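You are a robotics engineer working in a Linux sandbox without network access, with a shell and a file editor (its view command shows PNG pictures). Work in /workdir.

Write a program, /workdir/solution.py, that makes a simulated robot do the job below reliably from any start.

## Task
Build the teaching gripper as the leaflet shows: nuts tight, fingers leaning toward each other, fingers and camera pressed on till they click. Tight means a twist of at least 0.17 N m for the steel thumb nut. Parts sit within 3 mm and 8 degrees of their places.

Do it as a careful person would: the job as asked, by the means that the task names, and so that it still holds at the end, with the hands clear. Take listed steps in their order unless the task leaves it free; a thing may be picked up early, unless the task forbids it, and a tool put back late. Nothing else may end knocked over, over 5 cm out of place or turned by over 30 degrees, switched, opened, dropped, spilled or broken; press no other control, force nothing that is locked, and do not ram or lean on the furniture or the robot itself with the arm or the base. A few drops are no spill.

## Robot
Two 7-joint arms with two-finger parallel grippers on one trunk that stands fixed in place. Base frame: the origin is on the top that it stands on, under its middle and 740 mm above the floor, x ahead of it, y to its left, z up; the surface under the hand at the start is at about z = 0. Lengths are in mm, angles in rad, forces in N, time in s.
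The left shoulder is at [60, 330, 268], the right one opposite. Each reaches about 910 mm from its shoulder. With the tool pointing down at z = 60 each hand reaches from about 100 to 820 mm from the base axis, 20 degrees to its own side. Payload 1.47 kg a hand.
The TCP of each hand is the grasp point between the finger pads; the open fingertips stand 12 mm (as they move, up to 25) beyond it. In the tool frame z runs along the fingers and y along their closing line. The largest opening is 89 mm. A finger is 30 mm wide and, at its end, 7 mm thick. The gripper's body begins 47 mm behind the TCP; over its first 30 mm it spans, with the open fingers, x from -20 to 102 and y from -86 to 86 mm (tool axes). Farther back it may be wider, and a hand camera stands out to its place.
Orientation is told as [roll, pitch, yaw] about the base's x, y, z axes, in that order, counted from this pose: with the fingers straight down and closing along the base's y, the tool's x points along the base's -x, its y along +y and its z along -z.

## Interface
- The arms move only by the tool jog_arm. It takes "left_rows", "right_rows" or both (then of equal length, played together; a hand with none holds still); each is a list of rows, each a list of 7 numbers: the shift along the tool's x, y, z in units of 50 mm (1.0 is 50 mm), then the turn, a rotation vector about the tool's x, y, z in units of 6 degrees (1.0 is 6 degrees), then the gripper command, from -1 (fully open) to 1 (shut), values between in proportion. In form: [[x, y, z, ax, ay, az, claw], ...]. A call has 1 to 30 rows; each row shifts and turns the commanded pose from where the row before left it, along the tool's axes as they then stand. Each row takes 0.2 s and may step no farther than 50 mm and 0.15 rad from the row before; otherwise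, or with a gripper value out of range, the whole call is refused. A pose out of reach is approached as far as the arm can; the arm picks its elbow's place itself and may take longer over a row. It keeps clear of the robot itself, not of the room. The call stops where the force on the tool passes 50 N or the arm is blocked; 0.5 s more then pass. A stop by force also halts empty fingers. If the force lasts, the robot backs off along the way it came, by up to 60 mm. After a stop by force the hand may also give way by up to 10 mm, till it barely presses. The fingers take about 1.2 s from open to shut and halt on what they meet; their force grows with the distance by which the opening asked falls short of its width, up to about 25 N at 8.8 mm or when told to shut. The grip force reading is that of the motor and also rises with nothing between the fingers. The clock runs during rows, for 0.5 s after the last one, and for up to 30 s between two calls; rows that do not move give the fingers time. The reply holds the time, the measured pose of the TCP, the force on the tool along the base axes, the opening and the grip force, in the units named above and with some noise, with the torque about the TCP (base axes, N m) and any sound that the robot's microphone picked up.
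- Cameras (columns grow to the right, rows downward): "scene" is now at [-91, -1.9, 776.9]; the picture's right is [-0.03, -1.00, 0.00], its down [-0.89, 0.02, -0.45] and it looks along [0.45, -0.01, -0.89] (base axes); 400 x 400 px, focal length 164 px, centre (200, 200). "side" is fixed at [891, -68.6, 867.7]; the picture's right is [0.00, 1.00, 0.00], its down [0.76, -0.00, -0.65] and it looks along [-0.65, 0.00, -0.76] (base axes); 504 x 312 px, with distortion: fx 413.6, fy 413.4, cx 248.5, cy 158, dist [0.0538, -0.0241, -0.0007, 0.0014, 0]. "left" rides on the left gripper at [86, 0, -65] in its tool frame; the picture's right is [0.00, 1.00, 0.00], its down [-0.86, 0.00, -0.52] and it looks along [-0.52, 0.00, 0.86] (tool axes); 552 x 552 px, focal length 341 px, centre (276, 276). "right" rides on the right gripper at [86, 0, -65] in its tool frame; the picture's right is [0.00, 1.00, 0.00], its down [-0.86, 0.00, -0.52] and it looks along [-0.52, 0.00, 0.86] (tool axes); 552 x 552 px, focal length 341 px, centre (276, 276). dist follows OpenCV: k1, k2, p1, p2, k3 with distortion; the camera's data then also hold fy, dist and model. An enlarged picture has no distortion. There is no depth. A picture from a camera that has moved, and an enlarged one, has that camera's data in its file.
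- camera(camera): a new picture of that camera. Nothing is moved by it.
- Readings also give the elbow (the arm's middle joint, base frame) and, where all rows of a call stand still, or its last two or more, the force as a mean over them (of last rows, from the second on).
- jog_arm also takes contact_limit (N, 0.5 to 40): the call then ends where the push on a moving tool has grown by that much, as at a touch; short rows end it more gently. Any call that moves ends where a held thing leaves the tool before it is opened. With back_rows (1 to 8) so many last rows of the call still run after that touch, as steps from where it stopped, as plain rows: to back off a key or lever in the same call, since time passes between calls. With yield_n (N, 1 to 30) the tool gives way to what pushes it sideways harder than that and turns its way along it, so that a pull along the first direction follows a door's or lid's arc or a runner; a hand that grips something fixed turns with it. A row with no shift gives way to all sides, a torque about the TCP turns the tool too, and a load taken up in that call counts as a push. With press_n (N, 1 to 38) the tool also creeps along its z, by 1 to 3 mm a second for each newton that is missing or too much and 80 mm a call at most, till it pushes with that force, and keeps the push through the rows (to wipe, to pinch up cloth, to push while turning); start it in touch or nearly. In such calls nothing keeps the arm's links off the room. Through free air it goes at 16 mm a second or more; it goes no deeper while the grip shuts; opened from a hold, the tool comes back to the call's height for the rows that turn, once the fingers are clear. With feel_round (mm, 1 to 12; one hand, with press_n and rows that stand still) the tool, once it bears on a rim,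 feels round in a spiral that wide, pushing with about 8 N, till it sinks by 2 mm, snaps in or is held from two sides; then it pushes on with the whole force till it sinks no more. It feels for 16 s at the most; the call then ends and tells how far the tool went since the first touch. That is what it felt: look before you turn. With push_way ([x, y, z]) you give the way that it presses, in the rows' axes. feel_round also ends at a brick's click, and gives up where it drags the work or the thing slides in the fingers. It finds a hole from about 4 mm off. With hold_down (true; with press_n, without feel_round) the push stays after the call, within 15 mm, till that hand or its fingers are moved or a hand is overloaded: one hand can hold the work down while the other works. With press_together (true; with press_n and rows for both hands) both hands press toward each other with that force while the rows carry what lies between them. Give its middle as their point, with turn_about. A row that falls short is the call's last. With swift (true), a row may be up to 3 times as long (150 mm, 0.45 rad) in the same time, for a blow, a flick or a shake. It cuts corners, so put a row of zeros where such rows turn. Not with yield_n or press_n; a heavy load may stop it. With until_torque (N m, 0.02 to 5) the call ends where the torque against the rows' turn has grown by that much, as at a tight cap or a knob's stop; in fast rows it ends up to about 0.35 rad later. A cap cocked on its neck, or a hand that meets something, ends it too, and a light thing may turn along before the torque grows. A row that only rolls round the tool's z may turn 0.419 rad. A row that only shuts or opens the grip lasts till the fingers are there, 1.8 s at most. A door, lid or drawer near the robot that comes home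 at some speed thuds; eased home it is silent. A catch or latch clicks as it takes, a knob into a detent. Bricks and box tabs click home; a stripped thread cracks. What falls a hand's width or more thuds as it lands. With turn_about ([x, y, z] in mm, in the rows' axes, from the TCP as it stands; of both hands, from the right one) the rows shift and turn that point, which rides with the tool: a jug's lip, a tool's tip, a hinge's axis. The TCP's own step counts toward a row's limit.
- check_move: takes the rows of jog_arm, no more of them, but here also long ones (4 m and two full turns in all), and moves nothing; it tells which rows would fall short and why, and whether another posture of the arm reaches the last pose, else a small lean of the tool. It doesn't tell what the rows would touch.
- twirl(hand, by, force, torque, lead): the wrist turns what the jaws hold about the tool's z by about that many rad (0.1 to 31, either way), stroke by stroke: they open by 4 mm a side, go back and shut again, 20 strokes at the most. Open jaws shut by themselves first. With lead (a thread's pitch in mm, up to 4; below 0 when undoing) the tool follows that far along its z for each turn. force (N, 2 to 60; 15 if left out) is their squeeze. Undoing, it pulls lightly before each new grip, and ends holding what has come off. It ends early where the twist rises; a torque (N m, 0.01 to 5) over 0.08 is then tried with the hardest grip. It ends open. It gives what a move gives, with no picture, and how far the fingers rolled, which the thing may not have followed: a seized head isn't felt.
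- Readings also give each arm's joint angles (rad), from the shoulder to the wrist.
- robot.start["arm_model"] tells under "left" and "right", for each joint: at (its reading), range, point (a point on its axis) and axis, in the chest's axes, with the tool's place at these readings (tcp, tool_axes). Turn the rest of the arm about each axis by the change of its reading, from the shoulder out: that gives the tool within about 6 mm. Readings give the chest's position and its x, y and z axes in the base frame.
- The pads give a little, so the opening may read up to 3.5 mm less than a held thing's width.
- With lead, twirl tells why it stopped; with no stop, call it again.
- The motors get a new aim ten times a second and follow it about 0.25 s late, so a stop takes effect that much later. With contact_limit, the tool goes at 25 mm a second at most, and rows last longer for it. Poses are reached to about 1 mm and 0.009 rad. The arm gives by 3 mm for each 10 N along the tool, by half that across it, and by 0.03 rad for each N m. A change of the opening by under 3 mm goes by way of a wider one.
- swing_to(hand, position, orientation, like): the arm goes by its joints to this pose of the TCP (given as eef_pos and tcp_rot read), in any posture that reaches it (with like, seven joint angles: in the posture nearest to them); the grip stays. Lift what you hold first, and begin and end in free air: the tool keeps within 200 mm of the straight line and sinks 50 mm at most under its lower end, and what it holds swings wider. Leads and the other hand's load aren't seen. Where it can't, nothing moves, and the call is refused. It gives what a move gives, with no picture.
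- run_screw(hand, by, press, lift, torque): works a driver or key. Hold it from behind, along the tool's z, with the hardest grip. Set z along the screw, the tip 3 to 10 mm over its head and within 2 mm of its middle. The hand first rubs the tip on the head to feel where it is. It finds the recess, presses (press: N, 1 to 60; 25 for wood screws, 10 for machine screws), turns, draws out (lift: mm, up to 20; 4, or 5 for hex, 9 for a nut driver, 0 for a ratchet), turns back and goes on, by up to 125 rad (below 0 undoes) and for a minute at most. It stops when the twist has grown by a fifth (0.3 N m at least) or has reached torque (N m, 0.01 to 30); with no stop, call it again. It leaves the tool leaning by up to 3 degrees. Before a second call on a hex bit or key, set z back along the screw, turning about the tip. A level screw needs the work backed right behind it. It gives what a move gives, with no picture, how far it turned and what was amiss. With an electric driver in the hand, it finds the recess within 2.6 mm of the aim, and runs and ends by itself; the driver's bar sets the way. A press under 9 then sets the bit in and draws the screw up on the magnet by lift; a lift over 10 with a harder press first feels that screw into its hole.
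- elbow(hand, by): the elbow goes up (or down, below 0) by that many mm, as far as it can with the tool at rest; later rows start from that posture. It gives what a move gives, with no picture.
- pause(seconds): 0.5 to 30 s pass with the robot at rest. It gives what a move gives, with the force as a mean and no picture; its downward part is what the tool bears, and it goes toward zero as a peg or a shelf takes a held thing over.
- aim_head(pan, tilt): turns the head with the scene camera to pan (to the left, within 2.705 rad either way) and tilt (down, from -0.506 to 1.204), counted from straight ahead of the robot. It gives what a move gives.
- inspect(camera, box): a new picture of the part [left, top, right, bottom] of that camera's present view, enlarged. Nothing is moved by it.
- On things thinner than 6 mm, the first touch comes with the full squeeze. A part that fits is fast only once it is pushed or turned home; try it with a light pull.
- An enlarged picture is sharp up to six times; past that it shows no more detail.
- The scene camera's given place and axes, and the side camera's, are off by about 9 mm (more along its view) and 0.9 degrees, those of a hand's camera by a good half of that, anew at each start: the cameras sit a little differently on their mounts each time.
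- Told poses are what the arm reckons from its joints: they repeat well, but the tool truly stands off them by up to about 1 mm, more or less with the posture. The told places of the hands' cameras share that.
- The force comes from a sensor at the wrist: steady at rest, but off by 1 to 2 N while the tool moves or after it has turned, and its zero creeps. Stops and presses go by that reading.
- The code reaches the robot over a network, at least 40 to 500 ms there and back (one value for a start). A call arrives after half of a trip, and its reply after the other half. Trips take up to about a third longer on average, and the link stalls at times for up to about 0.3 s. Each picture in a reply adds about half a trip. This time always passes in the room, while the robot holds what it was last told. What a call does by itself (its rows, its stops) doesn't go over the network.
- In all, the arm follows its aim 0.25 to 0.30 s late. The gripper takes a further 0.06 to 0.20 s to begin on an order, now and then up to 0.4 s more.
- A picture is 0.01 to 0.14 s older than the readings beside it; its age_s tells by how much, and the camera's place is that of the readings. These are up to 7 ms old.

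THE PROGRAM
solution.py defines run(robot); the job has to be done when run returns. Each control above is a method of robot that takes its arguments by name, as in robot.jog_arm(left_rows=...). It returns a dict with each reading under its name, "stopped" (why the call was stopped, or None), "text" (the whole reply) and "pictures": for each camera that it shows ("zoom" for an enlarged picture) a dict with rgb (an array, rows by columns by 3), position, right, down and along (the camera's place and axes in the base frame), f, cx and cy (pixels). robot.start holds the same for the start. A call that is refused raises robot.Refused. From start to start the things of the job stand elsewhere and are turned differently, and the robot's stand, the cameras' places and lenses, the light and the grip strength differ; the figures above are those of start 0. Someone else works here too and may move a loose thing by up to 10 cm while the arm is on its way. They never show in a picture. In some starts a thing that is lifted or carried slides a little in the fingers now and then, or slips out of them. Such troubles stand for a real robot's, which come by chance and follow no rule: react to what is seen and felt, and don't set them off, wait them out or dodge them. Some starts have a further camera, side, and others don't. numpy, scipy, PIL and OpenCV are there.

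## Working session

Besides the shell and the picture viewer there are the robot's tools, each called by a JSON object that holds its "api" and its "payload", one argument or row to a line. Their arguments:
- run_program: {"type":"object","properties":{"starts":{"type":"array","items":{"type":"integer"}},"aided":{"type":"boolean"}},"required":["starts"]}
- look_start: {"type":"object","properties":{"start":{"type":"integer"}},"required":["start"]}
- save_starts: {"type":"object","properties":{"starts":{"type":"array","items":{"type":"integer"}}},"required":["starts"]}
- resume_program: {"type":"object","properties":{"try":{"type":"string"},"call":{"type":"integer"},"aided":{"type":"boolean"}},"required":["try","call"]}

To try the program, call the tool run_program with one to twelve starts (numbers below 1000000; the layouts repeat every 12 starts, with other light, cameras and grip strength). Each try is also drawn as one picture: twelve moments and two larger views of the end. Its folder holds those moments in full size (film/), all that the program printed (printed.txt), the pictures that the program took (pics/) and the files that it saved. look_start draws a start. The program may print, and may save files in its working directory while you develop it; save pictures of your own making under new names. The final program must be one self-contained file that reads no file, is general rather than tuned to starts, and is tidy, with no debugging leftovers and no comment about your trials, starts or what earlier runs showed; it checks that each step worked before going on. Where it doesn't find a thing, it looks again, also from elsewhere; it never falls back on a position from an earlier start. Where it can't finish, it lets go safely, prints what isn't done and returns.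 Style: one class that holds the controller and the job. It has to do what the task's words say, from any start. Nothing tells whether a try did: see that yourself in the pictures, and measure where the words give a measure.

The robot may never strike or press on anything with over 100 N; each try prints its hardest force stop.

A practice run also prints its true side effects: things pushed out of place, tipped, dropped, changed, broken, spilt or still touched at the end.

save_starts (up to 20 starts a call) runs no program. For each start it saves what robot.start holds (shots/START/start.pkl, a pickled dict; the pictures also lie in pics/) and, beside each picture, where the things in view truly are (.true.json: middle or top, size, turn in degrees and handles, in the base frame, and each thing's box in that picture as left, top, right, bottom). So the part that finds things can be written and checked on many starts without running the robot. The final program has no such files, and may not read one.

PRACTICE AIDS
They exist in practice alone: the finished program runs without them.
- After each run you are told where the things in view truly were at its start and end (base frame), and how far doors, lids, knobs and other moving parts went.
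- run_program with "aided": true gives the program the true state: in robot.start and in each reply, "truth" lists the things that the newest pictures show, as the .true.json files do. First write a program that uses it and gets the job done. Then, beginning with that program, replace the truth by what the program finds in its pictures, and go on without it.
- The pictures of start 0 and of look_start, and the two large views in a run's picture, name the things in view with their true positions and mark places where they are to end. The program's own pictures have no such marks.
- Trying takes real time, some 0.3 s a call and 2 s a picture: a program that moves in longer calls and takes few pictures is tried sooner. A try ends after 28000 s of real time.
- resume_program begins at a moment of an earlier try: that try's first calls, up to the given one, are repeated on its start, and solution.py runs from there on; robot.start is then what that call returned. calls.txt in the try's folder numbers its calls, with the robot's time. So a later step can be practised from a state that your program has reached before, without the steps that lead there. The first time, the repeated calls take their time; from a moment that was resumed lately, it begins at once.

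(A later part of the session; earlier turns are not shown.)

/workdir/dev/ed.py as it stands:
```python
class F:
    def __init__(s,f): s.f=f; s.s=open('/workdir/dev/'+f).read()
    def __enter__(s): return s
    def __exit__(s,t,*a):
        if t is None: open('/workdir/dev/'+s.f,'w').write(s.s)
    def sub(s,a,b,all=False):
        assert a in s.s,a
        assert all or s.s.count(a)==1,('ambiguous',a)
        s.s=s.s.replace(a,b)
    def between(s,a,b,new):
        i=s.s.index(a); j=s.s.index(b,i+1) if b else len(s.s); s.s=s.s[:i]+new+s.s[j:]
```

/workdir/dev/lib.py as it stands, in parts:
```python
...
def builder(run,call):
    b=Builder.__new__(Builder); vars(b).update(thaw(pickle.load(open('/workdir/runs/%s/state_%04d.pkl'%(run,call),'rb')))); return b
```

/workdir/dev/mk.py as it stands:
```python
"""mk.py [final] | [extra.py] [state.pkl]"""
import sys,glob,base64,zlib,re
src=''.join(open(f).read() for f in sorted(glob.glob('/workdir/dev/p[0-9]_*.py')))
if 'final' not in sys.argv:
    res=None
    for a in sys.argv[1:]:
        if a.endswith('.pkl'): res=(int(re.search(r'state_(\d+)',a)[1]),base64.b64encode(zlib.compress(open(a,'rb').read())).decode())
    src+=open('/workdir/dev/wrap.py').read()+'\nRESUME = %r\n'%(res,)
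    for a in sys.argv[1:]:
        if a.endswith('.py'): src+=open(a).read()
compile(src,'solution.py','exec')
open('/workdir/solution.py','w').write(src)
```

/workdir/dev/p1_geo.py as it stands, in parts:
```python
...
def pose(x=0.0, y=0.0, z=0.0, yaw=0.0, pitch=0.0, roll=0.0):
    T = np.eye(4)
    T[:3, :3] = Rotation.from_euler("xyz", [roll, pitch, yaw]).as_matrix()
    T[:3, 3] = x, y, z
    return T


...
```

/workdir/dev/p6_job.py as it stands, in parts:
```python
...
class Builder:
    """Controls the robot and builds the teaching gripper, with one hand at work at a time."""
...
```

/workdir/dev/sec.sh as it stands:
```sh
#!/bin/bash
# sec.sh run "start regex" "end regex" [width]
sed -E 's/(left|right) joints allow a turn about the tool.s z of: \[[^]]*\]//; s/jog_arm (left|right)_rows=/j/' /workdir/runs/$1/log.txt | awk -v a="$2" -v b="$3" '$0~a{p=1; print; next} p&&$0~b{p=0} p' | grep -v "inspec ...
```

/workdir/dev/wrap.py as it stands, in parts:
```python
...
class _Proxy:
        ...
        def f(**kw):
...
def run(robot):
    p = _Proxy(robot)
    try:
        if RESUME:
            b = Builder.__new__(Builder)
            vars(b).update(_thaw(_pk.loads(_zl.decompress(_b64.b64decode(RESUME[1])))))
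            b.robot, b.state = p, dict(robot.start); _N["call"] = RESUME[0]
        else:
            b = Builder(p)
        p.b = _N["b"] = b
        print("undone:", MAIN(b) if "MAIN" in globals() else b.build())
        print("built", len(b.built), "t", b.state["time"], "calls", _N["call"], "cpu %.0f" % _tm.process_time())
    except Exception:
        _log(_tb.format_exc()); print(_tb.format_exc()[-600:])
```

```bash
cd /workdir/dev; python - <<'EOF'
from ed import F
with F('wrap.py') as f:
    f.sub('''            b = Builder.__new__(Builder)
''','''            b = Builder.__new__(Builder); b.put_at, b.first_seen, b.taken_from = np.zeros(3), [], pose()
''')
with F('lib.py') as f:
    f.sub("b=Builder.__new__(Builder); ","b=Builder.__new__(Builder); b.put_at, b.first_seen, b.taken_from = np.zeros(3), [], pose(); ")
EOF
python mk.py; (python t_plan.py 0 1 2 3 4 5 > a.txt 2>&1 &  python t_plan.py 6 7 8 9 10 11 > b.txt 2>&1; wait); cat a.txt b.txt | awk '$1=="layout"|| /NO PLAN|none|False/ || ($0~/cost/ && match($0,/cost [0-9.]+/) && substr($0,RSTART+5,RLENGTH-5)+0>5.5)' | cut -c1-170
```

```text
Still running in the background as job /tmp/bash_jobs.1000/6527677f2be5 (pid 6277).
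```

```bash
cat /tmp/bash_jobs.1000/6527677f2be5/std*; grep -c . /workdir/dev/a.txt /workdir/dev/b.txt; grep -i -A5 traceback /workdir/dev/[ab].txt
```

```text
layout 0 17
layout 1 17
layout 2 17
layout 3 17
layout 4 17
  spacer 4  [390. -38.] True right cost 8.5 grasp 1.9 16 21 [ 29.   0. -22. 134.] [  0. -22. -45.] 47.4s
layout 5 17
layout 6 17
layout 7 17
  nut 4     [ 149. -348.] True right cost 5.6 grasp 1.3 24.4 34.4 [ 31.   0. -30. 165.] [ -0. -30. 180.] 5.2s
layout 8 17
  camera    [346.   8.] True left cost 7.5 grasp 2.3 24 34 [ 35.   0.   0. 153.] [ 0.  0. 90.] 8.3s
layout 9 17
layout 10 17
  spacer 4  [ 352. -116.] True right cost 5.6 grasp 1.2 16 26 [28.  0.  0. 94.] [   0.    0. -105.] 22.6s
layout 11 17
/workdir/dev/a.txt:54
/workdir/dev/b.txt:55
```

{"api": "run_program", "payload": {
  "starts": [40,41,42,43,44,45,46,47,48,49,50,51],
  "aided": true
}}

```text
start 40: the program ran to its end; ended at 2383 s after 719 calls; force stops 0; side effects: none; picture: runs/017_start40/film.png
truly, at the start (base frame, mm): brass pinion middle [223.0, 102.0, 6.0], turned -57.0 degrees; toothed rack middle [221.0, 266.0, 20.0], turned -87.0 degrees; toothed rack middle [295.0, 281.0, 20.0], turned -78.0 degrees; spacer middle [161.0, -172.0, 7.0], turned -108.0 degrees; spacer middle [85.0, -94.0, 7.0], turned -92.0 degrees; spacer middle [390.0, -38.0, 7.0], turned -91.0 degrees; spacer middle [269.0, -262.0, 7.0], turned -82.0 degrees; slotted cover middle [437.0, -306.0, 19.0], turned -98.0 degrees; rubber tip middle [167.0, -3.0, 12.0], turned -56.0 degrees; rubber tip middle [259.0, -66.0, 12.0], turned -110.0 degrees; steel thumb nut middle [199.0, -287.0, 8.0], turned -74.0 degrees; steel thumb nut middle [140.0, -239.0, 8.0], turned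 -92.0 degrees; steel thumb nut middle [349.0, -256.0, 8.0], turned -76.0 degrees; steel thumb nut middle [349.0, -316.0, 8.0], turned -85.0 degrees; gripper finger middle [435.0, 66.0, 34.0], turned -77.0 degrees; gripper finger middle [434.0, 201.0, 34.0], turned -119.0 degrees
truly, at the end (base frame, mm): brass pinion middle [330.0, 0.0, 51.0], turned -39.0 degrees; toothed rack middle [344.0, 13.0, 65.0], turned 90.0 degrees; toothed rack middle [317.0, -14.0, 65.0], turned -90.0 degrees; spacer middle [357.0, 93.0, 51.0], turned -66.0 degrees; spacer middle [303.0, -93.0, 51.0], turned -68.0 degrees; spacer middle [303.0, 93.0, 51.0], turned 55.0 degrees; spacer middle [357.0, -93.0, 51.0], turned -135.0 degrees; slotted cover middle [330.0, 0.0, 60.0], turned -90.0 degrees; rubber tip middle [331.0, -37.0, 133.0], turned 90.0 degrees; rubber tip middle [331.0, 37.0, 133.0], turned 89.0 degrees; steel thumb nut middle [357.0, 93.0, 71.0], turned 152.0 degrees; steel thumb nut middle [357.0, -93.0, 71.0], turned -131.0 degrees; steel thumb nut middle [303.0, 93.0, 71.0], turned -73.0 degrees; steel thumb nut middle [303.0, -93.0, 71.0], turned -61.0 degrees; gripper finger middle [330.0, -46.0, 105.0], turned -90.0 degrees; gripper finger middle [330.0, 46.0, 105.0], turned 90.0 degrees
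undone: []
built 17 t 2383.0 calls 719 cpu 423

start 41: the program ran to its end; ended at 2324 s after 714 calls; force stops 0; side effects: none; picture: runs/017_start41/film.png
truly, at the start (base frame, mm): brass pinion middle [238.0, 195.0, 6.0], turned -123.0 degrees; toothed rack middle [143.0, 227.0, 20.0], turned -113.0 degrees; toothed rack middle [256.0, 290.0, 20.0], turned -123.0 degrees; spacer middle [237.0, -149.0, 7.0], turned -117.0 degrees; spacer middle [322.0, -229.0, 7.0], turned -81.0 degrees; spacer middle [276.0, -165.0, 7.0], turned -73.0 degrees; spacer middle [258.0, -231.0, 7.0], turned -61.0 degrees; slotted cover middle [407.0, -277.0, 19.0], turned -98.0 degrees; rubber tip middle [164.0, 24.0, 12.0], turned -66.0 degrees; rubber tip middle [215.0, 6.0, 12.0], turned -113.0 degrees; steel thumb nut middle [157.0, -240.0, 8.0], turned -84.0 degrees; steel thumb nut middle [194.0, -374.0, 8.0], turned -108.0 degrees; steel thumb nut middle [265.0, -278.0, 8.0], turned -72.0 degrees; steel thumb nut middle [294.0, -381.0, 8.0], turned -64.0 degrees; gripper finger middle [351.0, 258.0, 34.0], turned -62.0 degrees; gripper finger middle [494.0, 220.0, 34.0], turned -114.0 degrees
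truly, at the end (base frame, mm): brass pinion middle [330.0, 0.0, 51.0], turned 143.0 degrees; toothed rack middle [343.0, 14.0, 65.0], turned 90.0 degrees; toothed rack middle [317.0, -14.0, 65.0], turned -90.0 degrees; spacer middle [303.0, 93.0, 51.0], turned -78.0 degrees; spacer middle [357.0, -94.0, 51.0], turned -161.0 degrees; spacer middle [357.0, 93.0, 51.0], turned -166.0 degrees; spacer middle [303.0, -93.0, 51.0], turned -176.0 degrees; slotted cover middle [330.0, -1.0, 60.0], turned -90.0 degrees; rubber tip middle [331.0, 37.0, 133.0], turned -90.0 degrees; rubber tip middle [330.0, -36.0, 133.0], turned 89.0 degrees; steel thumb nut middle [303.0, -93.0, 71.0], turned -119.0 degrees; steel thumb nut middle [357.0, -93.0, 71.0], turned -67.0 degrees; steel thumb nut middle [357.0, 93.0, 71.0], turned -61.0 degrees; steel thumb nut middle [303.0, 93.0, 71.0], turned -23.0 degrees; gripper finger middle [330.0, 46.0, 105.0], turned 90.0 degrees; gripper finger middle [330.0, -46.0, 105.0], turned -90.0 degrees
undone: []
built 17 t 2323.9 calls 714 cpu 288

start 42: the program ran to its end; ended at 2154 s after 636 calls; force stops 0; side effects: none; picture: runs/017_start42/film.png
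truly, at the start (base frame, mm): brass pinion middle [166.0, 142.0, 6.0], turned -101.0 degrees; toothed rack middle [168.0, 297.0, 20.0], turned -75.0 degrees; toothed rack middle [289.0, 293.0, 20.0], turned -77.0 degrees; spacer middle [125.0, -85.0, 7.0], turned -61.0 degrees; spacer middle [224.0, -178.0, 7.0], turned -115.0 degrees; spacer middle [286.0, -114.0, 7.0], turned -77.0 degrees; spacer middle [264.0, -187.0, 7.0], turned -86.0 degrees; slotted cover middle [406.0, -328.0, 19.0], turned -83.0 degrees; rubber tip middle [228.0, -58.0, 12.0], turned -82.0 degrees; rubber tip middle [217.0, 82.0, 12.0], turned -106.0 degrees; steel thumb nut middle [124.0, -159.0, 8.0], turned -96.0 degrees; steel thumb nut middle [140.0, -211.0, 8.0], turned -118.0 degrees; steel thumb nut middle [326.0, -166.0, 8.0], turned -118.0 degrees; steel thumb nut middle [284.0, -316.0, 8.0], turned -71.0 degrees; gripper finger middle [444.0, 175.0, 34.0], turned -115.0 degrees; gripper finger middle [501.0, 266.0, 34.0], turned -59.0 degrees
truly, at the end (base frame, mm): brass pinion middle [330.0, 0.0, 51.0], turned -63.0 degrees; toothed rack middle [343.0, 14.0, 65.0], turned 90.0 degrees; toothed rack middle [317.0, -14.0, 65.0], turned -90.0 degrees; spacer middle [357.0, -93.0, 51.0], turned 7.0 degrees; spacer middle [357.0, 93.0, 51.0], turned -33.0 degrees; spacer middle [304.0, 93.0, 51.0], turned 12.0 degrees; spacer middle [303.0, -93.0, 51.0], turned 1.0 degrees; slotted cover middle [330.0, 0.0, 60.0], turned -90.0 degrees; rubber tip middle [331.0, 36.0, 133.0], turned 90.0 degrees; rubber tip middle [330.0, -37.0, 133.0], turned 90.0 degrees; steel thumb nut middle [357.0, 93.0, 71.0], turned -128.0 degrees; steel thumb nut middle [303.0, 93.0, 71.0], turned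 -156.0 degrees; steel thumb nut middle [357.0, -93.0, 71.0], turned -125.0 degrees; steel thumb nut middle [303.0, -93.0, 71.0], turned -116.0 degrees; gripper finger middle [330.0, -47.0, 105.0], turned -90.0 degrees; gripper finger middle [331.0, 46.0, 105.0], turned 90.0 degrees
undone: []
built 17 t 2154.0 calls 636 cpu 284

start 43: the program ran to its end; ended at 1948 s after 563 calls; force stops 0; side effects: none; picture: runs/017_start43/film.png
truly, at the start (base frame, mm): brass pinion middle [241.0, 160.0, 6.0], turned -89.0 degrees; toothed rack middle [157.0, 198.0, 20.0], turned -82.0 degrees; toothed rack middle [340.0, 264.0, 20.0], turned -102.0 degrees; spacer middle [130.0, -119.0, 7.0], turned -86.0 degrees; spacer middle [334.0, -241.0, 7.0], turned -101.0 degrees; spacer middle [283.0, -148.0, 7.0], turned -84.0 degrees; spacer middle [195.0, -148.0, 7.0], turned -98.0 degrees; slotted cover middle [413.0, -252.0, 19.0], turned -93.0 degrees; rubber tip middle [225.0, -56.0, 12.0], turned -93.0 degrees; rubber tip middle [261.0, 11.0, 12.0], turned -94.0 degrees; steel thumb nut middle [141.0, -192.0, 8.0], turned -82.0 degrees; steel thumb nut middle [149.0, -348.0, 8.0], turned -75.0 degrees; steel thumb nut middle [270.0, -282.0, 8.0], turned -105.0 degrees; steel thumb nut middle [193.0, -280.0, 8.0], turned -54.0 degrees; gripper finger middle [465.0, 61.0, 34.0], turned -111.0 degrees; gripper finger middle [450.0, 198.0, 34.0], turned -79.0 degrees
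truly, at the end (base frame, mm): brass pinion middle [330.0, 0.0, 51.0], turned -38.0 degrees; toothed rack middle [317.0, -15.0, 65.0], turned -90.0 degrees; toothed rack middle [343.0, 13.0, 65.0], turned 90.0 degrees; spacer middle [303.0, 93.0, 51.0], turned -22.0 degrees; spacer middle [357.0, -93.0, 51.0], turned -156.0 degrees; spacer middle [303.0, -93.0, 51.0], turned 5.0 degrees; spacer middle [357.0, 94.0, 51.0], turned -83.0 degrees; slotted cover middle [330.0, 0.0, 60.0], turned -90.0 degrees; rubber tip middle [330.0, -37.0, 133.0], turned 90.0 degrees; rubber tip middle [330.0, 37.0, 133.0], turned 90.0 degrees; steel thumb nut middle [357.0, 93.0, 71.0], turned -116.0 degrees; steel thumb nut middle [303.0, 93.0, 71.0], turned -97.0 degrees; steel thumb nut middle [357.0, -93.0, 71.0], turned -127.0 degrees; steel thumb nut middle [303.0, -93.0, 71.0], turned -48.0 degrees; gripper finger middle [330.0, -47.0, 105.0], turned -90.0 degrees; gripper finger middle [330.0, 46.0, 105.0], turned 90.0 degrees
undone: []
built 17 t 1948.1 calls 563 cpu 255

start 44: the program ran to its end; ended at 2014 s after 582 calls; force stops 0; side effects: none; picture: runs/017_start44/film.png
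truly, at the start (base frame, mm): brass pinion middle [295.0, 75.0, 6.0], turned -114.0 degrees; toothed rack middle [100.0, 175.0, 20.0], turned -115.0 degrees; toothed rack middle [279.0, 206.0, 20.0], turned -107.0 degrees; spacer middle [164.0, -202.0, 7.0], turned -69.0 degrees; spacer middle [280.0, -234.0, 7.0], turned -98.0 degrees; spacer middle [109.0, -126.0, 7.0], turned -117.0 degrees; spacer middle [159.0, -266.0, 7.0], turned -62.0 degrees; slotted cover middle [439.0, -342.0, 19.0], turned -108.0 degrees; rubber tip middle [214.0, -95.0, 12.0], turned -68.0 degrees; rubber tip middle [202.0, 73.0, 12.0], turned -78.0 degrees; steel thumb nut middle [328.0, -259.0, 8.0], turned -60.0 degrees; steel thumb nut middle [326.0, -435.0, 8.0], turned -115.0 degrees; steel thumb nut middle [222.0, -339.0, 8.0], turned -74.0 degrees; steel thumb nut middle [265.0, -285.0, 8.0], turned -111.0 degrees; gripper finger middle [383.0, 150.0, 34.0], turned -109.0 degrees; gripper finger middle [342.0, 267.0, 34.0], turned -92.0 degrees
truly, at the end (base frame, mm): brass pinion middle [280.0, -50.0, 51.0], turned -89.0 degrees; toothed rack middle [293.0, -36.0, 65.0], turned 90.0 degrees; toothed rack middle [267.0, -65.0, 65.0], turned -90.0 degrees; spacer middle [254.0, 43.0, 51.0], turned 171.0 degrees; spacer middle [307.0, -143.0, 51.0], turned -68.0 degrees; spacer middle [307.0, 44.0, 51.0], turned -92.0 degrees; spacer middle [254.0, -143.0, 51.0], turned -8.0 degrees; slotted cover middle [280.0, -50.0, 60.0], turned -90.0 degrees; rubber tip middle [280.0, -13.0, 133.0], turned -90.0 degrees; rubber tip middle [280.0, -88.0, 133.0], turned 90.0 degrees; steel thumb nut middle [253.0, -143.0, 71.0], turned -49.0 degrees; steel thumb nut middle [307.0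, -143.0, 71.0], turned -78.0 degrees; steel thumb nut middle [307.0, 43.0, 71.0], turned -51.0 degrees; steel thumb nut middle [253.0, 43.0, 71.0], turned -100.0 degrees; gripper finger middle [280.0, -97.0, 105.0], turned -90.0 degrees; gripper finger middle [280.0, -4.0, 105.0], turned 90.0 degrees
undone: []
built 17 t 2013.8 calls 582 cpu 308

start 45: the program ran to its end; ended at 1890 s after 577 calls; force stops 0; side effects: none; picture: runs/017_start45/film.png
truly, at the start (base frame, mm): brass pinion middle [160.0, 59.0, 6.0], turned -84.0 degrees; toothed rack middle [151.0, 246.0, 20.0], turned -82.0 degrees; toothed rack middle [340.0, 260.0, 20.0], turned -115.0 degrees; spacer middle [117.0, -92.0, 7.0], turned -126.0 degrees; spacer middle [185.0, -147.0, 7.0], turned -92.0 degrees; spacer middle [163.0, -43.0, 7.0], turned -101.0 degrees; spacer middle [386.0, -174.0, 7.0], turned -129.0 degrees; slotted cover middle [525.0, -286.0, 19.0], turned -85.0 degrees; rubber tip middle [262.0, 34.0, 12.0], turned -121.0 degrees; rubber tip middle [227.0, 105.0, 12.0], turned -132.0 degrees; steel thumb nut middle [204.0, -296.0, 8.0], turned -95.0 degrees; steel thumb nut middle [191.0, -343.0, 8.0], turned -107.0 degrees; steel thumb nut middle [398.0, -273.0, 8.0], turned -73.0 degrees; steel thumb nut middle [402.0, -355.0, 8.0], turned -126.0 degrees; gripper finger middle [387.0, 174.0, 34.0], turned -47.0 degrees; gripper finger middle [425.0, 265.0, 34.0], turned -106.0 degrees
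truly, at the end (base frame, mm): brass pinion middle [330.0, 0.0, 51.0], turned -37.0 degrees; toothed rack middle [343.0, 14.0, 65.0], turned 90.0 degrees; toothed rack middle [317.0, -14.0, 65.0], turned -90.0 degrees; spacer middle [303.0, -93.0, 51.0], turned -105.0 degrees; spacer middle [357.0, -94.0, 51.0], turned -64.0 degrees; spacer middle [303.0, 93.0, 51.0], turned -82.0 degrees; spacer middle [357.0, 92.0, 51.0], turned 109.0 degrees; slotted cover middle [331.0, 0.0, 60.0], turned -90.0 degrees; rubber tip middle [330.0, 38.0, 133.0], turned 90.0 degrees; rubber tip middle [331.0, -37.0, 133.0], turned 90.0 degrees; steel thumb nut middle [303.0, 93.0, 71.0], turned -84.0 degrees; steel thumb nut middle [357.0, 93.0, 71.0], turned -71.0 degrees; steel thumb nut middle [303.0, -93.0, 71.0], turned -71.0 degrees; steel thumb nut middle [357.0, -93.0, 71.0], turned -120.0 degrees; gripper finger middle [330.0, -46.0, 105.0], turned -90.0 degrees; gripper finger middle [330.0, 46.0, 105.0], turned 90.0 degrees
undone: []
built 17 t 1890.3 calls 577 cpu 253

start 46: the program ran to its end; ended at 996 s after 364 calls; force stops 0; side effects: none; picture: runs/017_start46/film.png
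truly, at the start (base frame, mm): brass pinion middle [161.0, 143.0, 6.0], turned -114.0 degrees; toothed rack middle [236.0, 333.0, 20.0], turned -51.0 degrees; toothed rack middle [350.0, 280.0, 20.0], turned -128.0 degrees; spacer middle [219.0, -189.0, 7.0], turned -78.0 degrees; spacer middle [352.0, -116.0, 7.0], turned -86.0 degrees; spacer middle [392.0, -79.0, 7.0], turned -80.0 degrees; spacer middle [255.0, -227.0, 7.0], turned -82.0 degrees; slotted cover middle [439.0, -302.0, 19.0], turned -97.0 degrees; rubber tip middle [220.0, -79.0, 12.0], turned -57.0 degrees; rubber tip middle [282.0, -130.0, 12.0], turned -70.0 degrees; steel thumb nut middle [322.0, -209.0, 8.0], turned -105.0 degrees; steel thumb nut middle [160.0, -353.0, 8.0], turned -125.0 degrees; steel thumb nut middle [234.0, -304.0, 8.0], turned -73.0 degrees; steel thumb nut middle [316.0, -273.0, 8.0], turned -86.0 degrees; gripper finger middle [429.0, 203.0, 34.0], turned -78.0 degrees; gripper finger middle [341.0, 149.0, 34.0], turned -90.0 degrees
truly, at the end (base frame, mm): brass pinion middle [330.0, 0.0, 51.0], turned -91.0 degrees; toothed rack middle [250.0, 350.0, 20.0], turned 32.0 degrees; toothed rack middle [317.0, -14.0, 65.0], turned -90.0 degrees; spacer middle [219.0, -189.0, 7.0], turned -78.0 degrees; spacer middle [352.0, -116.0, 7.0], turned -86.0 degrees; spacer middle [392.0, -79.0, 7.0], turned -80.0 degrees; spacer middle [255.0, -227.0, 7.0], turned -82.0 degrees; slotted cover middle [439.0, -302.0, 19.0], turned -97.0 degrees; rubber tip middle [220.0, -79.0, 12.0], turned -57.0 degrees; rubber tip middle [282.0, -130.0, 12.0], turned -70.0 degrees; steel thumb nut middle [322.0, -209.0, 8.0], turned -105.0 degrees; steel thumb nut middle [160.0, -353.0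, 8.0], turned -125.0 degrees; steel thumb nut middle [234.0, -304.0, 8.0], turned -73.0 degrees; steel thumb nut middle [316.0, -273.0, 8.0], turned -86.0 degrees; gripper finger middle [429.0, 203.0, 34.0], turned -78.0 degrees; gripper finger middle [341.0, 149.0, 34.0], turned -90.0 degrees
undone: ['rack 2', 'spacer 1', 'spacer 2', 'spacer 3', 'spacer 4', 'cover', 'nut 1', 'nut 2', 'nut 3', 'nut 4', 'finger 1', 'finger 2', 'tip 1', 'tip 2', 'camera']
built 2 t 995.7 calls 364 cpu 291

start 47: the program ran to its end; ended at 1862 s after 562 calls; force stops 0; side effects: none; picture: runs/017_start47/film.png
truly, at the start (base frame, mm): brass pinion middle [224.0, 180.0, 6.0], turned -74.0 degrees; toothed rack middle [162.0, 278.0, 20.0], turned -79.0 degrees; toothed rack middle [359.0, 324.0, 20.0], turned -70.0 degrees; spacer middle [177.0, -144.0, 7.0], turned -107.0 degrees; spacer middle [274.0, -127.0, 7.0], turned -107.0 degrees; spacer middle [196.0, -47.0, 7.0], turned -118.0 degrees; spacer middle [381.0, -231.0, 7.0], turned -85.0 degrees; slotted cover middle [539.0, -239.0, 19.0], turned -60.0 degrees; rubber tip middle [310.0, 120.0, 12.0], turned -72.0 degrees; rubber tip middle [235.0, 31.0, 12.0], turned -96.0 degrees; steel thumb nut middle [377.0, -158.0, 8.0], turned -79.0 degrees; steel thumb nut middle [180.0, -333.0, 8.0], turned -101.0 degrees; steel thumb nut middle [323.0, -259.0, 8.0], turned -84.0 degrees; steel thumb nut middle [318.0, -386.0, 8.0], turned -98.0 degrees; gripper finger middle [429.0, 141.0, 34.0], turned -66.0 degrees; gripper finger middle [426.0, 198.0, 34.0], turned -81.0 degrees
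truly, at the end (base frame, mm): brass pinion middle [330.0, 0.0, 51.0], turned -90.0 degrees; toothed rack middle [343.0, 13.0, 65.0], turned 90.0 degrees; toothed rack middle [317.0, -15.0, 65.0], turned -90.0 degrees; spacer middle [357.0, 93.0, 51.0], turned -75.0 degrees; spacer middle [303.0, 93.0, 51.0], turned 113.0 degrees; spacer middle [303.0, -92.0, 51.0], turned -102.0 degrees; spacer middle [358.0, -93.0, 51.0], turned -138.0 degrees; slotted cover middle [330.0, 0.0, 60.0], turned 90.0 degrees; rubber tip middle [330.0, 36.0, 133.0], turned 90.0 degrees; rubber tip middle [331.0, -37.0, 133.0], turned 90.0 degrees; steel thumb nut middle [303.0, 93.0, 71.0], turned -85.0 degrees; steel thumb nut middle [357.0, -93.0, 71.0], turned -94.0 degrees; steel thumb nut middle [357.0, 93.0, 71.0], turned -91.0 degrees; steel thumb nut middle [303.0, -93.0, 71.0], turned -91.0 degrees; gripper finger middle [330.0, -47.0, 105.0], turned -90.0 degrees; gripper finger middle [330.0, 45.0, 105.0], turned 90.0 degrees
undone: []
built 17 t 1861.7 calls 562 cpu 248

start 48: the program ran to its end; ended at 2018 s after 627 calls; force stops 0; side effects: none; picture: runs/017_start48/film.png
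truly, at the start (base frame, mm): brass pinion middle [236.0, 118.0, 6.0], turned -108.0 degrees; toothed rack middle [250.0, 276.0, 20.0], turned -101.0 degrees; toothed rack middle [338.0, 283.0, 20.0], turned -75.0 degrees; spacer middle [219.0, -90.0, 7.0], turned -117.0 degrees; spacer middle [120.0, -188.0, 7.0], turned -117.0 degrees; spacer middle [397.0, -124.0, 7.0], turned -89.0 degrees; spacer middle [207.0, -229.0, 7.0], turned -99.0 degrees; slotted cover middle [469.0, -313.0, 19.0], turned -93.0 degrees; rubber tip middle [263.0, 14.0, 12.0], turned -63.0 degrees; rubber tip middle [210.0, 5.0, 12.0], turned -77.0 degrees; steel thumb nut middle [187.0, -294.0, 8.0], turned -122.0 degrees; steel thumb nut middle [194.0, -372.0, 8.0], turned -90.0 degrees; steel thumb nut middle [318.0, -266.0, 8.0], turned -79.0 degrees; steel thumb nut middle [275.0, -332.0, 8.0], turned -117.0 degrees; gripper finger middle [370.0, 154.0, 34.0], turned -64.0 degrees; gripper finger middle [415.0, 276.0, 34.0], turned -88.0 degrees
truly, at the end (base frame, mm): brass pinion middle [330.0, 0.0, 51.0], turned -64.0 degrees; toothed rack middle [343.0, 14.0, 65.0], turned 90.0 degrees; toothed rack middle [317.0, -14.0, 65.0], turned -91.0 degrees; spacer middle [357.0, 92.0, 51.0], turned 107.0 degrees; spacer middle [303.0, -92.0, 51.0], turned -116.0 degrees; spacer middle [303.0, 93.0, 51.0], turned 34.0 degrees; spacer middle [357.0, -93.0, 51.0], turned -151.0 degrees; slotted cover middle [330.0, -1.0, 60.0], turned -90.0 degrees; rubber tip middle [331.0, 37.0, 133.0], turned -90.0 degrees; rubber tip middle [330.0, -37.0, 133.0], turned 90.0 degrees; steel thumb nut middle [357.0, 93.0, 71.0], turned -77.0 degrees; steel thumb nut middle [303.0, -93.0, 71.0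], turned -58.0 degrees; steel thumb nut middle [303.0, 93.0, 71.0], turned -83.0 degrees; steel thumb nut middle [357.0, -93.0, 71.0], turned -82.0 degrees; gripper finger middle [330.0, 46.0, 105.0], turned 90.0 degrees; gripper finger middle [330.0, -46.0, 105.0], turned -90.0 degrees
undone: []
built 17 t 2017.6 calls 627 cpu 310

start 49: the program ran to its end; ended at 1814 s after 573 calls; force stops 0; side effects: none; picture: runs/017_start49/film.png
truly, at the start (base frame, mm): brass pinion middle [279.0, 158.0, 6.0], turned -103.0 degrees; toothed rack middle [206.0, 316.0, 20.0], turned -83.0 degrees; toothed rack middle [275.0, 247.0, 20.0], turned -89.0 degrees; spacer middle [100.0, -42.0, 7.0], turned -95.0 degrees; spacer middle [219.0, -187.0, 7.0], turned -77.0 degrees; spacer middle [174.0, -150.0, 7.0], turned -122.0 degrees; spacer middle [294.0, -217.0, 7.0], turned -109.0 degrees; slotted cover middle [421.0, -212.0, 19.0], turned -83.0 degrees; rubber tip middle [186.0, -77.0, 12.0], turned -74.0 degrees; rubber tip middle [241.0, -61.0, 12.0], turned -66.0 degrees; steel thumb nut middle [333.0, -174.0, 8.0], turned -126.0 degrees; steel thumb nut middle [180.0, -257.0, 8.0], turned -58.0 degrees; steel thumb nut middle [275.0, -284.0, 8.0], turned -76.0 degrees; steel thumb nut middle [195.0, -359.0, 8.0], turned -105.0 degrees; gripper finger middle [459.0, 124.0, 34.0], turned -96.0 degrees; gripper finger middle [389.0, 289.0, 34.0], turned -108.0 degrees
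truly, at the end (base frame, mm): brass pinion middle [330.0, -1.0, 51.0], turned -13.0 degrees; toothed rack middle [343.0, 13.0, 65.0], turned 90.0 degrees; toothed rack middle [317.0, -14.0, 65.0], turned -90.0 degrees; spacer middle [303.0, 93.0, 51.0], turned -47.0 degrees; spacer middle [303.0, -93.0, 51.0], turned -177.0 degrees; spacer middle [357.0, 92.0, 51.0], turned -86.0 degrees; spacer middle [357.0, -93.0, 51.0], turned -88.0 degrees; slotted cover middle [330.0, 0.0, 60.0], turned -90.0 degrees; rubber tip middle [331.0, -37.0, 133.0], turned -90.0 degrees; rubber tip middle [330.0, 36.0, 133.0], turned 90.0 degrees; steel thumb nut middle [357.0, 93.0, 71.0], turned -126.0 degrees; steel thumb nut middle [357.0, -93.0, 71.0], turned -80.0 degrees; steel thumb nut middle [303.0, 93.0, 71.0], turned -102.0 degrees; steel thumb nut middle [303.0, -93.0, 71.0], turned -96.0 degrees; gripper finger middle [330.0, 45.0, 105.0], turned 90.0 degrees; gripper finger middle [330.0, -46.0, 105.0], turned -90.0 degrees
undone: []
built 17 t 1814.1 calls 573 cpu 250

start 50: the program ran to its end; ended at 2385 s after 636 calls; force stops 0; side effects: none; picture: runs/017_start50/film.png
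truly, at the start (base frame, mm): brass pinion middle [277.0, 185.0, 6.0], turned -110.0 degrees; toothed rack middle [256.0, 327.0, 20.0], turned -74.0 degrees; toothed rack middle [365.0, 291.0, 20.0], turned -83.0 degrees; spacer middle [118.0, -107.0, 7.0], turned -72.0 degrees; spacer middle [271.0, -131.0, 7.0], turned -114.0 degrees; spacer middle [235.0, -181.0, 7.0], turned -74.0 degrees; spacer middle [215.0, -146.0, 7.0], turned -103.0 degrees; slotted cover middle [508.0, -280.0, 19.0], turned -111.0 degrees; rubber tip middle [230.0, 96.0, 12.0], turned -71.0 degrees; rubber tip middle [203.0, 13.0, 12.0], turned -67.0 degrees; steel thumb nut middle [213.0, -317.0, 8.0], turned -121.0 degrees; steel thumb nut middle [252.0, -395.0, 8.0], turned -68.0 degrees; steel thumb nut middle [361.0, -277.0, 8.0], turned -100.0 degrees; steel thumb nut middle [334.0, -339.0, 8.0], turned -77.0 degrees; gripper finger middle [313.0, 117.0, 34.0], turned -86.0 degrees; gripper finger middle [426.0, 275.0, 34.0], turned -116.0 degrees
truly, at the end (base frame, mm): brass pinion middle [330.0, 0.0, 51.0], turned -115.0 degrees; toothed rack middle [317.0, -14.0, 65.0], turned -90.0 degrees; toothed rack middle [343.0, 14.0, 65.0], turned 90.0 degrees; spacer middle [304.0, -93.0, 51.0], turned 158.0 degrees; spacer middle [303.0, 93.0, 51.0], turned -82.0 degrees; spacer middle [357.0, -94.0, 51.0], turned -59.0 degrees; spacer middle [357.0, 93.0, 51.0], turned -113.0 degrees; slotted cover middle [331.0, 0.0, 60.0], turned -90.0 degrees; rubber tip middle [331.0, -37.0, 133.0], turned 90.0 degrees; rubber tip middle [330.0, 37.0, 133.0], turned 90.0 degrees; steel thumb nut middle [357.0, -93.0, 71.0], turned -119.0 degrees; steel thumb nut middle [357.0, 93.0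, 71.0], turned -127.0 degrees; steel thumb nut middle [303.0, -93.0, 71.0], turned -64.0 degrees; steel thumb nut middle [303.0, 93.0, 71.0], turned -41.0 degrees; gripper finger middle [330.0, 46.0, 105.0], turned 90.0 degrees; gripper finger middle [330.0, -46.0, 105.0], turned -90.0 degrees
undone: []
built 17 t 2384.8 calls 636 cpu 283

start 51: the program ran to its end; ended at 2153 s after 617 calls; force stops 0; side effects: none; picture: runs/017_start51/film.png
truly, at the start (base frame, mm): brass pinion middle [354.0, 125.0, 6.0], turned -106.0 degrees; toothed rack middle [222.0, 185.0, 20.0], turned -64.0 degrees; toothed rack middle [365.0, 263.0, 20.0], turned -86.0 degrees; spacer middle [316.0, -244.0, 7.0], turned -57.0 degrees; spacer middle [176.0, -126.0, 7.0], turned -105.0 degrees; spacer middle [157.0, -48.0, 7.0], turned -117.0 degrees; spacer middle [308.0, -168.0, 7.0], turned -63.0 degrees; slotted cover middle [453.0, -287.0, 19.0], turned -76.0 degrees; rubber tip middle [265.0, 54.0, 12.0], turned -77.0 degrees; rubber tip middle [247.0, 95.0, 12.0], turned -125.0 degrees; steel thumb nut middle [181.0, -293.0, 8.0], turned -63.0 degrees; steel thumb nut middle [237.0, -267.0, 8.0], turned -62.0 degrees; steel thumb nut middle [277.0, -326.0, 8.0], turned -88.0 degrees; steel thumb nut middle [258.0, -384.0, 8.0], turned -79.0 degrees; gripper finger middle [497.0, 181.0, 34.0], turned -90.0 degrees; gripper finger middle [498.0, 283.0, 34.0], turned -103.0 degrees
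truly, at the end (base frame, mm): brass pinion middle [330.0, 0.0, 51.0], turned 142.0 degrees; toothed rack middle [343.0, 13.0, 65.0], turned 90.0 degrees; toothed rack middle [317.0, -14.0, 65.0], turned -90.0 degrees; spacer middle [358.0, -93.0, 51.0], turned -98.0 degrees; spacer middle [303.0, -93.0, 51.0], turned 61.0 degrees; spacer middle [357.0, 94.0, 51.0], turned 70.0 degrees; spacer middle [303.0, 92.0, 51.0], turned 125.0 degrees; slotted cover middle [330.0, 0.0, 60.0], turned 90.0 degrees; rubber tip middle [331.0, 37.0, 133.0], turned 90.0 degrees; rubber tip middle [330.0, -37.0, 133.0], turned 90.0 degrees; steel thumb nut middle [303.0, -93.0, 71.0], turned -53.0 degrees; steel thumb nut middle [357.0, 93.0, 71.0], turned -27.0 degrees; steel thumb nut middle [303.0, 93.0, 71.0], turned -33.0 degrees; steel thumb nut middle [357.0, -93.0, 71.0], turned -6.0 degrees; gripper finger middle [330.0, 46.0, 105.0], turned 90.0 degrees; gripper finger middle [330.0, -46.0, 105.0], turned -90.0 degrees
undone: []
built 17 t 2152.5 calls 617 cpu 286
```

```bash
cd /workdir/dev; python an.py '017*' 380
```

```text
== 017_start40 feel: spacer2
   pinion@47 STOP#60row 14 : the held thing left the tool; search#63; still_holds!; pick!; bring!
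   rack2@116 FIT25:held_fit sc0.41 seen0.88 mv13.2; feel x2; insert!; FIT28:held_fit sc0.78 seen0.95 mv7.9
   spacer1@153 search#161; bring!
   spacer3@218 search#221; bring!
   cover@276 FIT53:measure_seat sc0.00 seen0.00 mv0.0; FIT54:held_fit sc0.90 seen0.69 mv6.3
   nut1@305 STOP#316row 15 : the held thing left the tool; search#319; still_holds! x3; pick! x3; bring! x4; STOP#352row 1 : the held thing left the tool; search#354; heard thud#385; STOP#385row 10 : the held thing left the tool; travel!; search#388; place!
   finger1@571 FIT97:held_fit sc0.82 seen0.65 mv6.0
== 017_start41 feel: spacer4
   rack1@79 STOP#96row 1 : the held thing left the tool; search#98; still_holds!; pick!; bring! x2; short x26; swing; posture x3; set_down#136; outofreach#140; FIT23:held_fit sc0.78 seen0.78 mv4.6; feel; FIT24:held_fit sc0.46 seen0.78 mv0.1
   finger1@541 feel x2
   tip2@627 travel!; pick!; bring!
== 017_start42 feel: spacer2 spacer4
   pinion@48 FIT10:held_fit sc0.81 seen0.96 mv2.9
   rack1@76 STOP#90row 7 : the held thing left the tool; travel!; search#93; still_holds!; place!; bring!
   rack2@134 FIT27:held_fit sc0.44 seen0.83 mv0.1
   cover@269 heard thud#288; STOP#288row 8 : the held thing left the tool; travel!; search#291; still_holds!; place!; bring!
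== 017_start43 feel: spacer2 spacer3 spacer4
   cover@239 FIT48:measure_seat sc0.00 seen0.00 mv0.0
== 017_start44 feel: spacer2 spacer4 nut1
   pinion@47 search#47; pick!; bring! x2
   cover@268 FIT50:measure_seat sc0.00 seen0.00 mv0.0
== 017_start45 feel: rack2 spacer2 spacer4
   pinion@47 FIT10:held_fit sc0.85 seen0.95 mv4.4
   cover@239 FIT49:held_fit sc0.88 seen0.69 mv4.5
   nut3@344 FIT64:pick sc0.06 seen1.00 mv2.1; pick!; bring! x2
== 017_start46 feel: 
   pinion@46 FIT8:pick sc0.44 seen1.00 mv0.1; FIT10:held_fit sc0.84 seen0.94 mv3.5
   rack1@73 FIT13:pick sc0.44 seen0.99 mv0.2; feel x5; insert! x2
   rack2@117 STOP#128row 12 : the held thing left the tool; search#131; still_holds! x2; pick! x2; bring! x14; FIT27:any_way_up sc0.42 seen1.00 mv2.3; search#147; FIT28:any_way_up sc0.40 seen1.00 mv2.4; search#163; FIT29:any_way_up sc0.41 seen1.00 mv2.0; search#179; FIT30:any_way_up sc0.40 seen1.00 mv2.4; search#195; FIT31:any_way_up sc0.43 seen1.00 mv1.9; search#211; FIT32:any_way_up sc0.4
== 017_start47 feel: spacer2
   spacer1@128 search#136; bring!
== 017_start48 feel: spacer1 spacer4
   spacer2@153 search#157; bring!
   cover@237 FIT48:measure_seat sc0.00 seen0.00 mv0.0; FIT49:held_fit sc0.93 seen0.68 mv4.7
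   nut2@303 STOP#314row 15 : the held thing left the tool; search#317; still_holds!; pick!; bring!
   nut3@373 heard thud#387; STOP#387row 18 : the held thing left the tool; travel!; search#390; still_holds!; place!; bring!
== 017_start49 feel: spacer1 spacer3
   rack2@100 FIT24:held_fit sc0.49 seen0.82 mv0.1
== 017_start50 feel: rack1 spacer1 spacer2 spacer3
   rack2@99 FIT23:held_fit sc0.50 seen1.00 mv21.8; set_down#119; FIT24:held_fit sc0.42 seen0.96 mv5.4; place!; bring!
   nut2@334 heard thud#348; STOP#348row 10 : the held thing left the tool; travel!; search#351; still_holds!; place!; bring!
== 017_start51 feel: 
   pinion@47 search#47
   rack1@92 FIT14:sight sc0.00 seen0.00 mv0.0
   spacer3@207 search#217; bring!; feel
   spacer4@246 pick!; bring! x2; feel
   cover@291 FIT50:measure_seat sc0.00 seen0.00 mv0.0
```

```bash
cd /workdir/dev; ./sec.sh 017_start46 ">do_step rack 2" "XXX" 230 | grep -v "^#[0-9]* j\|elbow" | head -40; grep LOOSE ../runs/017_start46/log.txt | head -3 | cut -c1-600
```

```text
>do_step rack 2
>bring rack 2 0
>fetch rack 2 0
>plan (rack, [269.4 310.4 0.0 -0.0 0.0 39.2]) rack 2 {left,right}
<plan (Plan(3.2 left g[-0.0 -4.8 37.8 0.0 -15.0 90.0] w16 pick[272.4 306.7 37.8 0.0 -15.0 129.2] place[330.3 52.7 82.4 0.0 -15.1 -89.9]), True) 
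>face (rack, [269.4 310.4 0.0 -0.0 0.0 39.2]) 252.34 [272.4 306.7 37.8 0.0 -15.0 129.2]
<face True 
>plan (rack, [269.7 308.8 -0.0 -0.0 0.0 38.8]) rack 2 (left)
<plan (Plan(3.2 left g[-0.0 -4.8 37.8 0.0 -15.0 90.0] w16 pick[272.7 305.1 37.7 0.0 -15.0 128.8] place[330.3 52.7 82.4 0.0 -15.1 -89.9]), True) 
>pick (rack, [269.7 308.8 -0.0 -0.0 0.0 38.8]) Plan(3.2 left g[-0.0 -4.8 37.8 0.0 -15.0 90.0] w16 pick[272.7 305.1 37.7 0.0 -15.0 128.8] place[330.3 52.7 82.4 0.0 -15.1 -89.9]) view
truth []
FIT25 pick rack Fit([269.5 311.0 0.1 -0.0 0.1 39.4] sc 0.76 seen 0.95 n 578) moved [-0.27  2.19  0.14] [-0.08  0.06  0.58]
FIT26 pick rack Fit([270.7 309.5 0.2 -0.0 0.0 39.4] sc 0.54 seen 0.97 n 1306) moved [0.91 0.73 0.21] [-0.04  0.02  0.56]
>let_go
>search rack
>look_about rack (279.80, 298.60, 25)
>face (spacer, [279.8 298.6 25.0 0.0 0.0 0.0]) 290 unlike=()
<face True 
<review None cpu 4
<look_about True cpu 4
<search True cpu 4
LOOSE [('tip', 281, -132), ('spacer', 351, -116), ('spacer', 218, -189), ('spacer', 255, -226), ('nut', 323, -209), ('nut', 233, -304), ('nut', 315, -272), ('cover', 437, -300), ('camera', 278, 150), ('finger', 341, 145), ('tip', 
<still_holds False cpu 4
<pick False cpu 5
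<fetch None cpu 9
<bring False cpu 9
>bring rack 2 0
>fetch rack 2 0
>plan (rack, [273.7 303.4 0.0 -0.0 0.0 38.3]) rack 2 {left,right}
<plan (Plan(3.1 left g[-0.0 -4.8 37.8 0.0 -15.0 90.0] w16 pick[276.7 299.7 37.8 0.0 -15.0 128.3] place[330.3 52.7 82.4 0.0 -15.1 -89.9]), True) 
>face (rack, [273.7 303.4 0.0 -0.0 0.0 38.3]) 252.34 [276.7 299.7 37.8 0.0 -15.0 128.3]
<face True 
>examine (rack, [274.0 303.0 -0.0 -0.0 0.0 37.9])
>face (rack, [274.0 303.0 -0.0 -0.0 0.0 37.9]) 222.34 unlike=()
<face True 
truth [('rack', [241.0, 327.0, 20.0], -52.0, 0)]
>face (rack, [274.0 303.0 -0.0 -0.0 0.0 37.9]) 222.34 unlike=(view)
<face True 
truth []
>face (rack, [274.0 303.0 -0.0 -0.0 0.0 37.9]) 222.34 unlike=(view, view)
    LOOSE [('rack', 349, 281), ('rack', 235, 334), ('tip', 281, -130), ('spacer', 351, -116), ('spacer', 218, -189), ('spacer', 255, -226), ('nut', 321, -208), ('nut', 233, -304), ('nut', 315, -272), ('finger', 428, 204), ('cover', 437, -300)]
  LOOSE [('rack', 349, 281), ('rack', 235, 334), ('tip', 281, -132), ('spacer', 351, -116), ('spacer', 218, -189), ('spacer', 255, -226), ('nut', 323, -209), ('nut', 233, -304), ('nut', 315, -272), ('finger', 428, 204), ('cover', 437, -300), ('camera', 280, 153), ('finger', 342, 147), ('tip', 219, -81), ('pinion', 161, 141), ('spacer', 392, -81)]
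            LOOSE [('tip', 281, -132), ('spacer', 351, -116), ('spacer', 218, -189), ('spacer', 255, -226), ('nut', 323, -209), ('nut', 233, -304), ('nut', 315, -272), ('cover', 437, -300), ('camera', 278, 150), ('finger', 341, 145), ('tip', 219, -81), ('spacer', 392, -81), ('finger', 429, 201), ('rack', 241, 324)]
```

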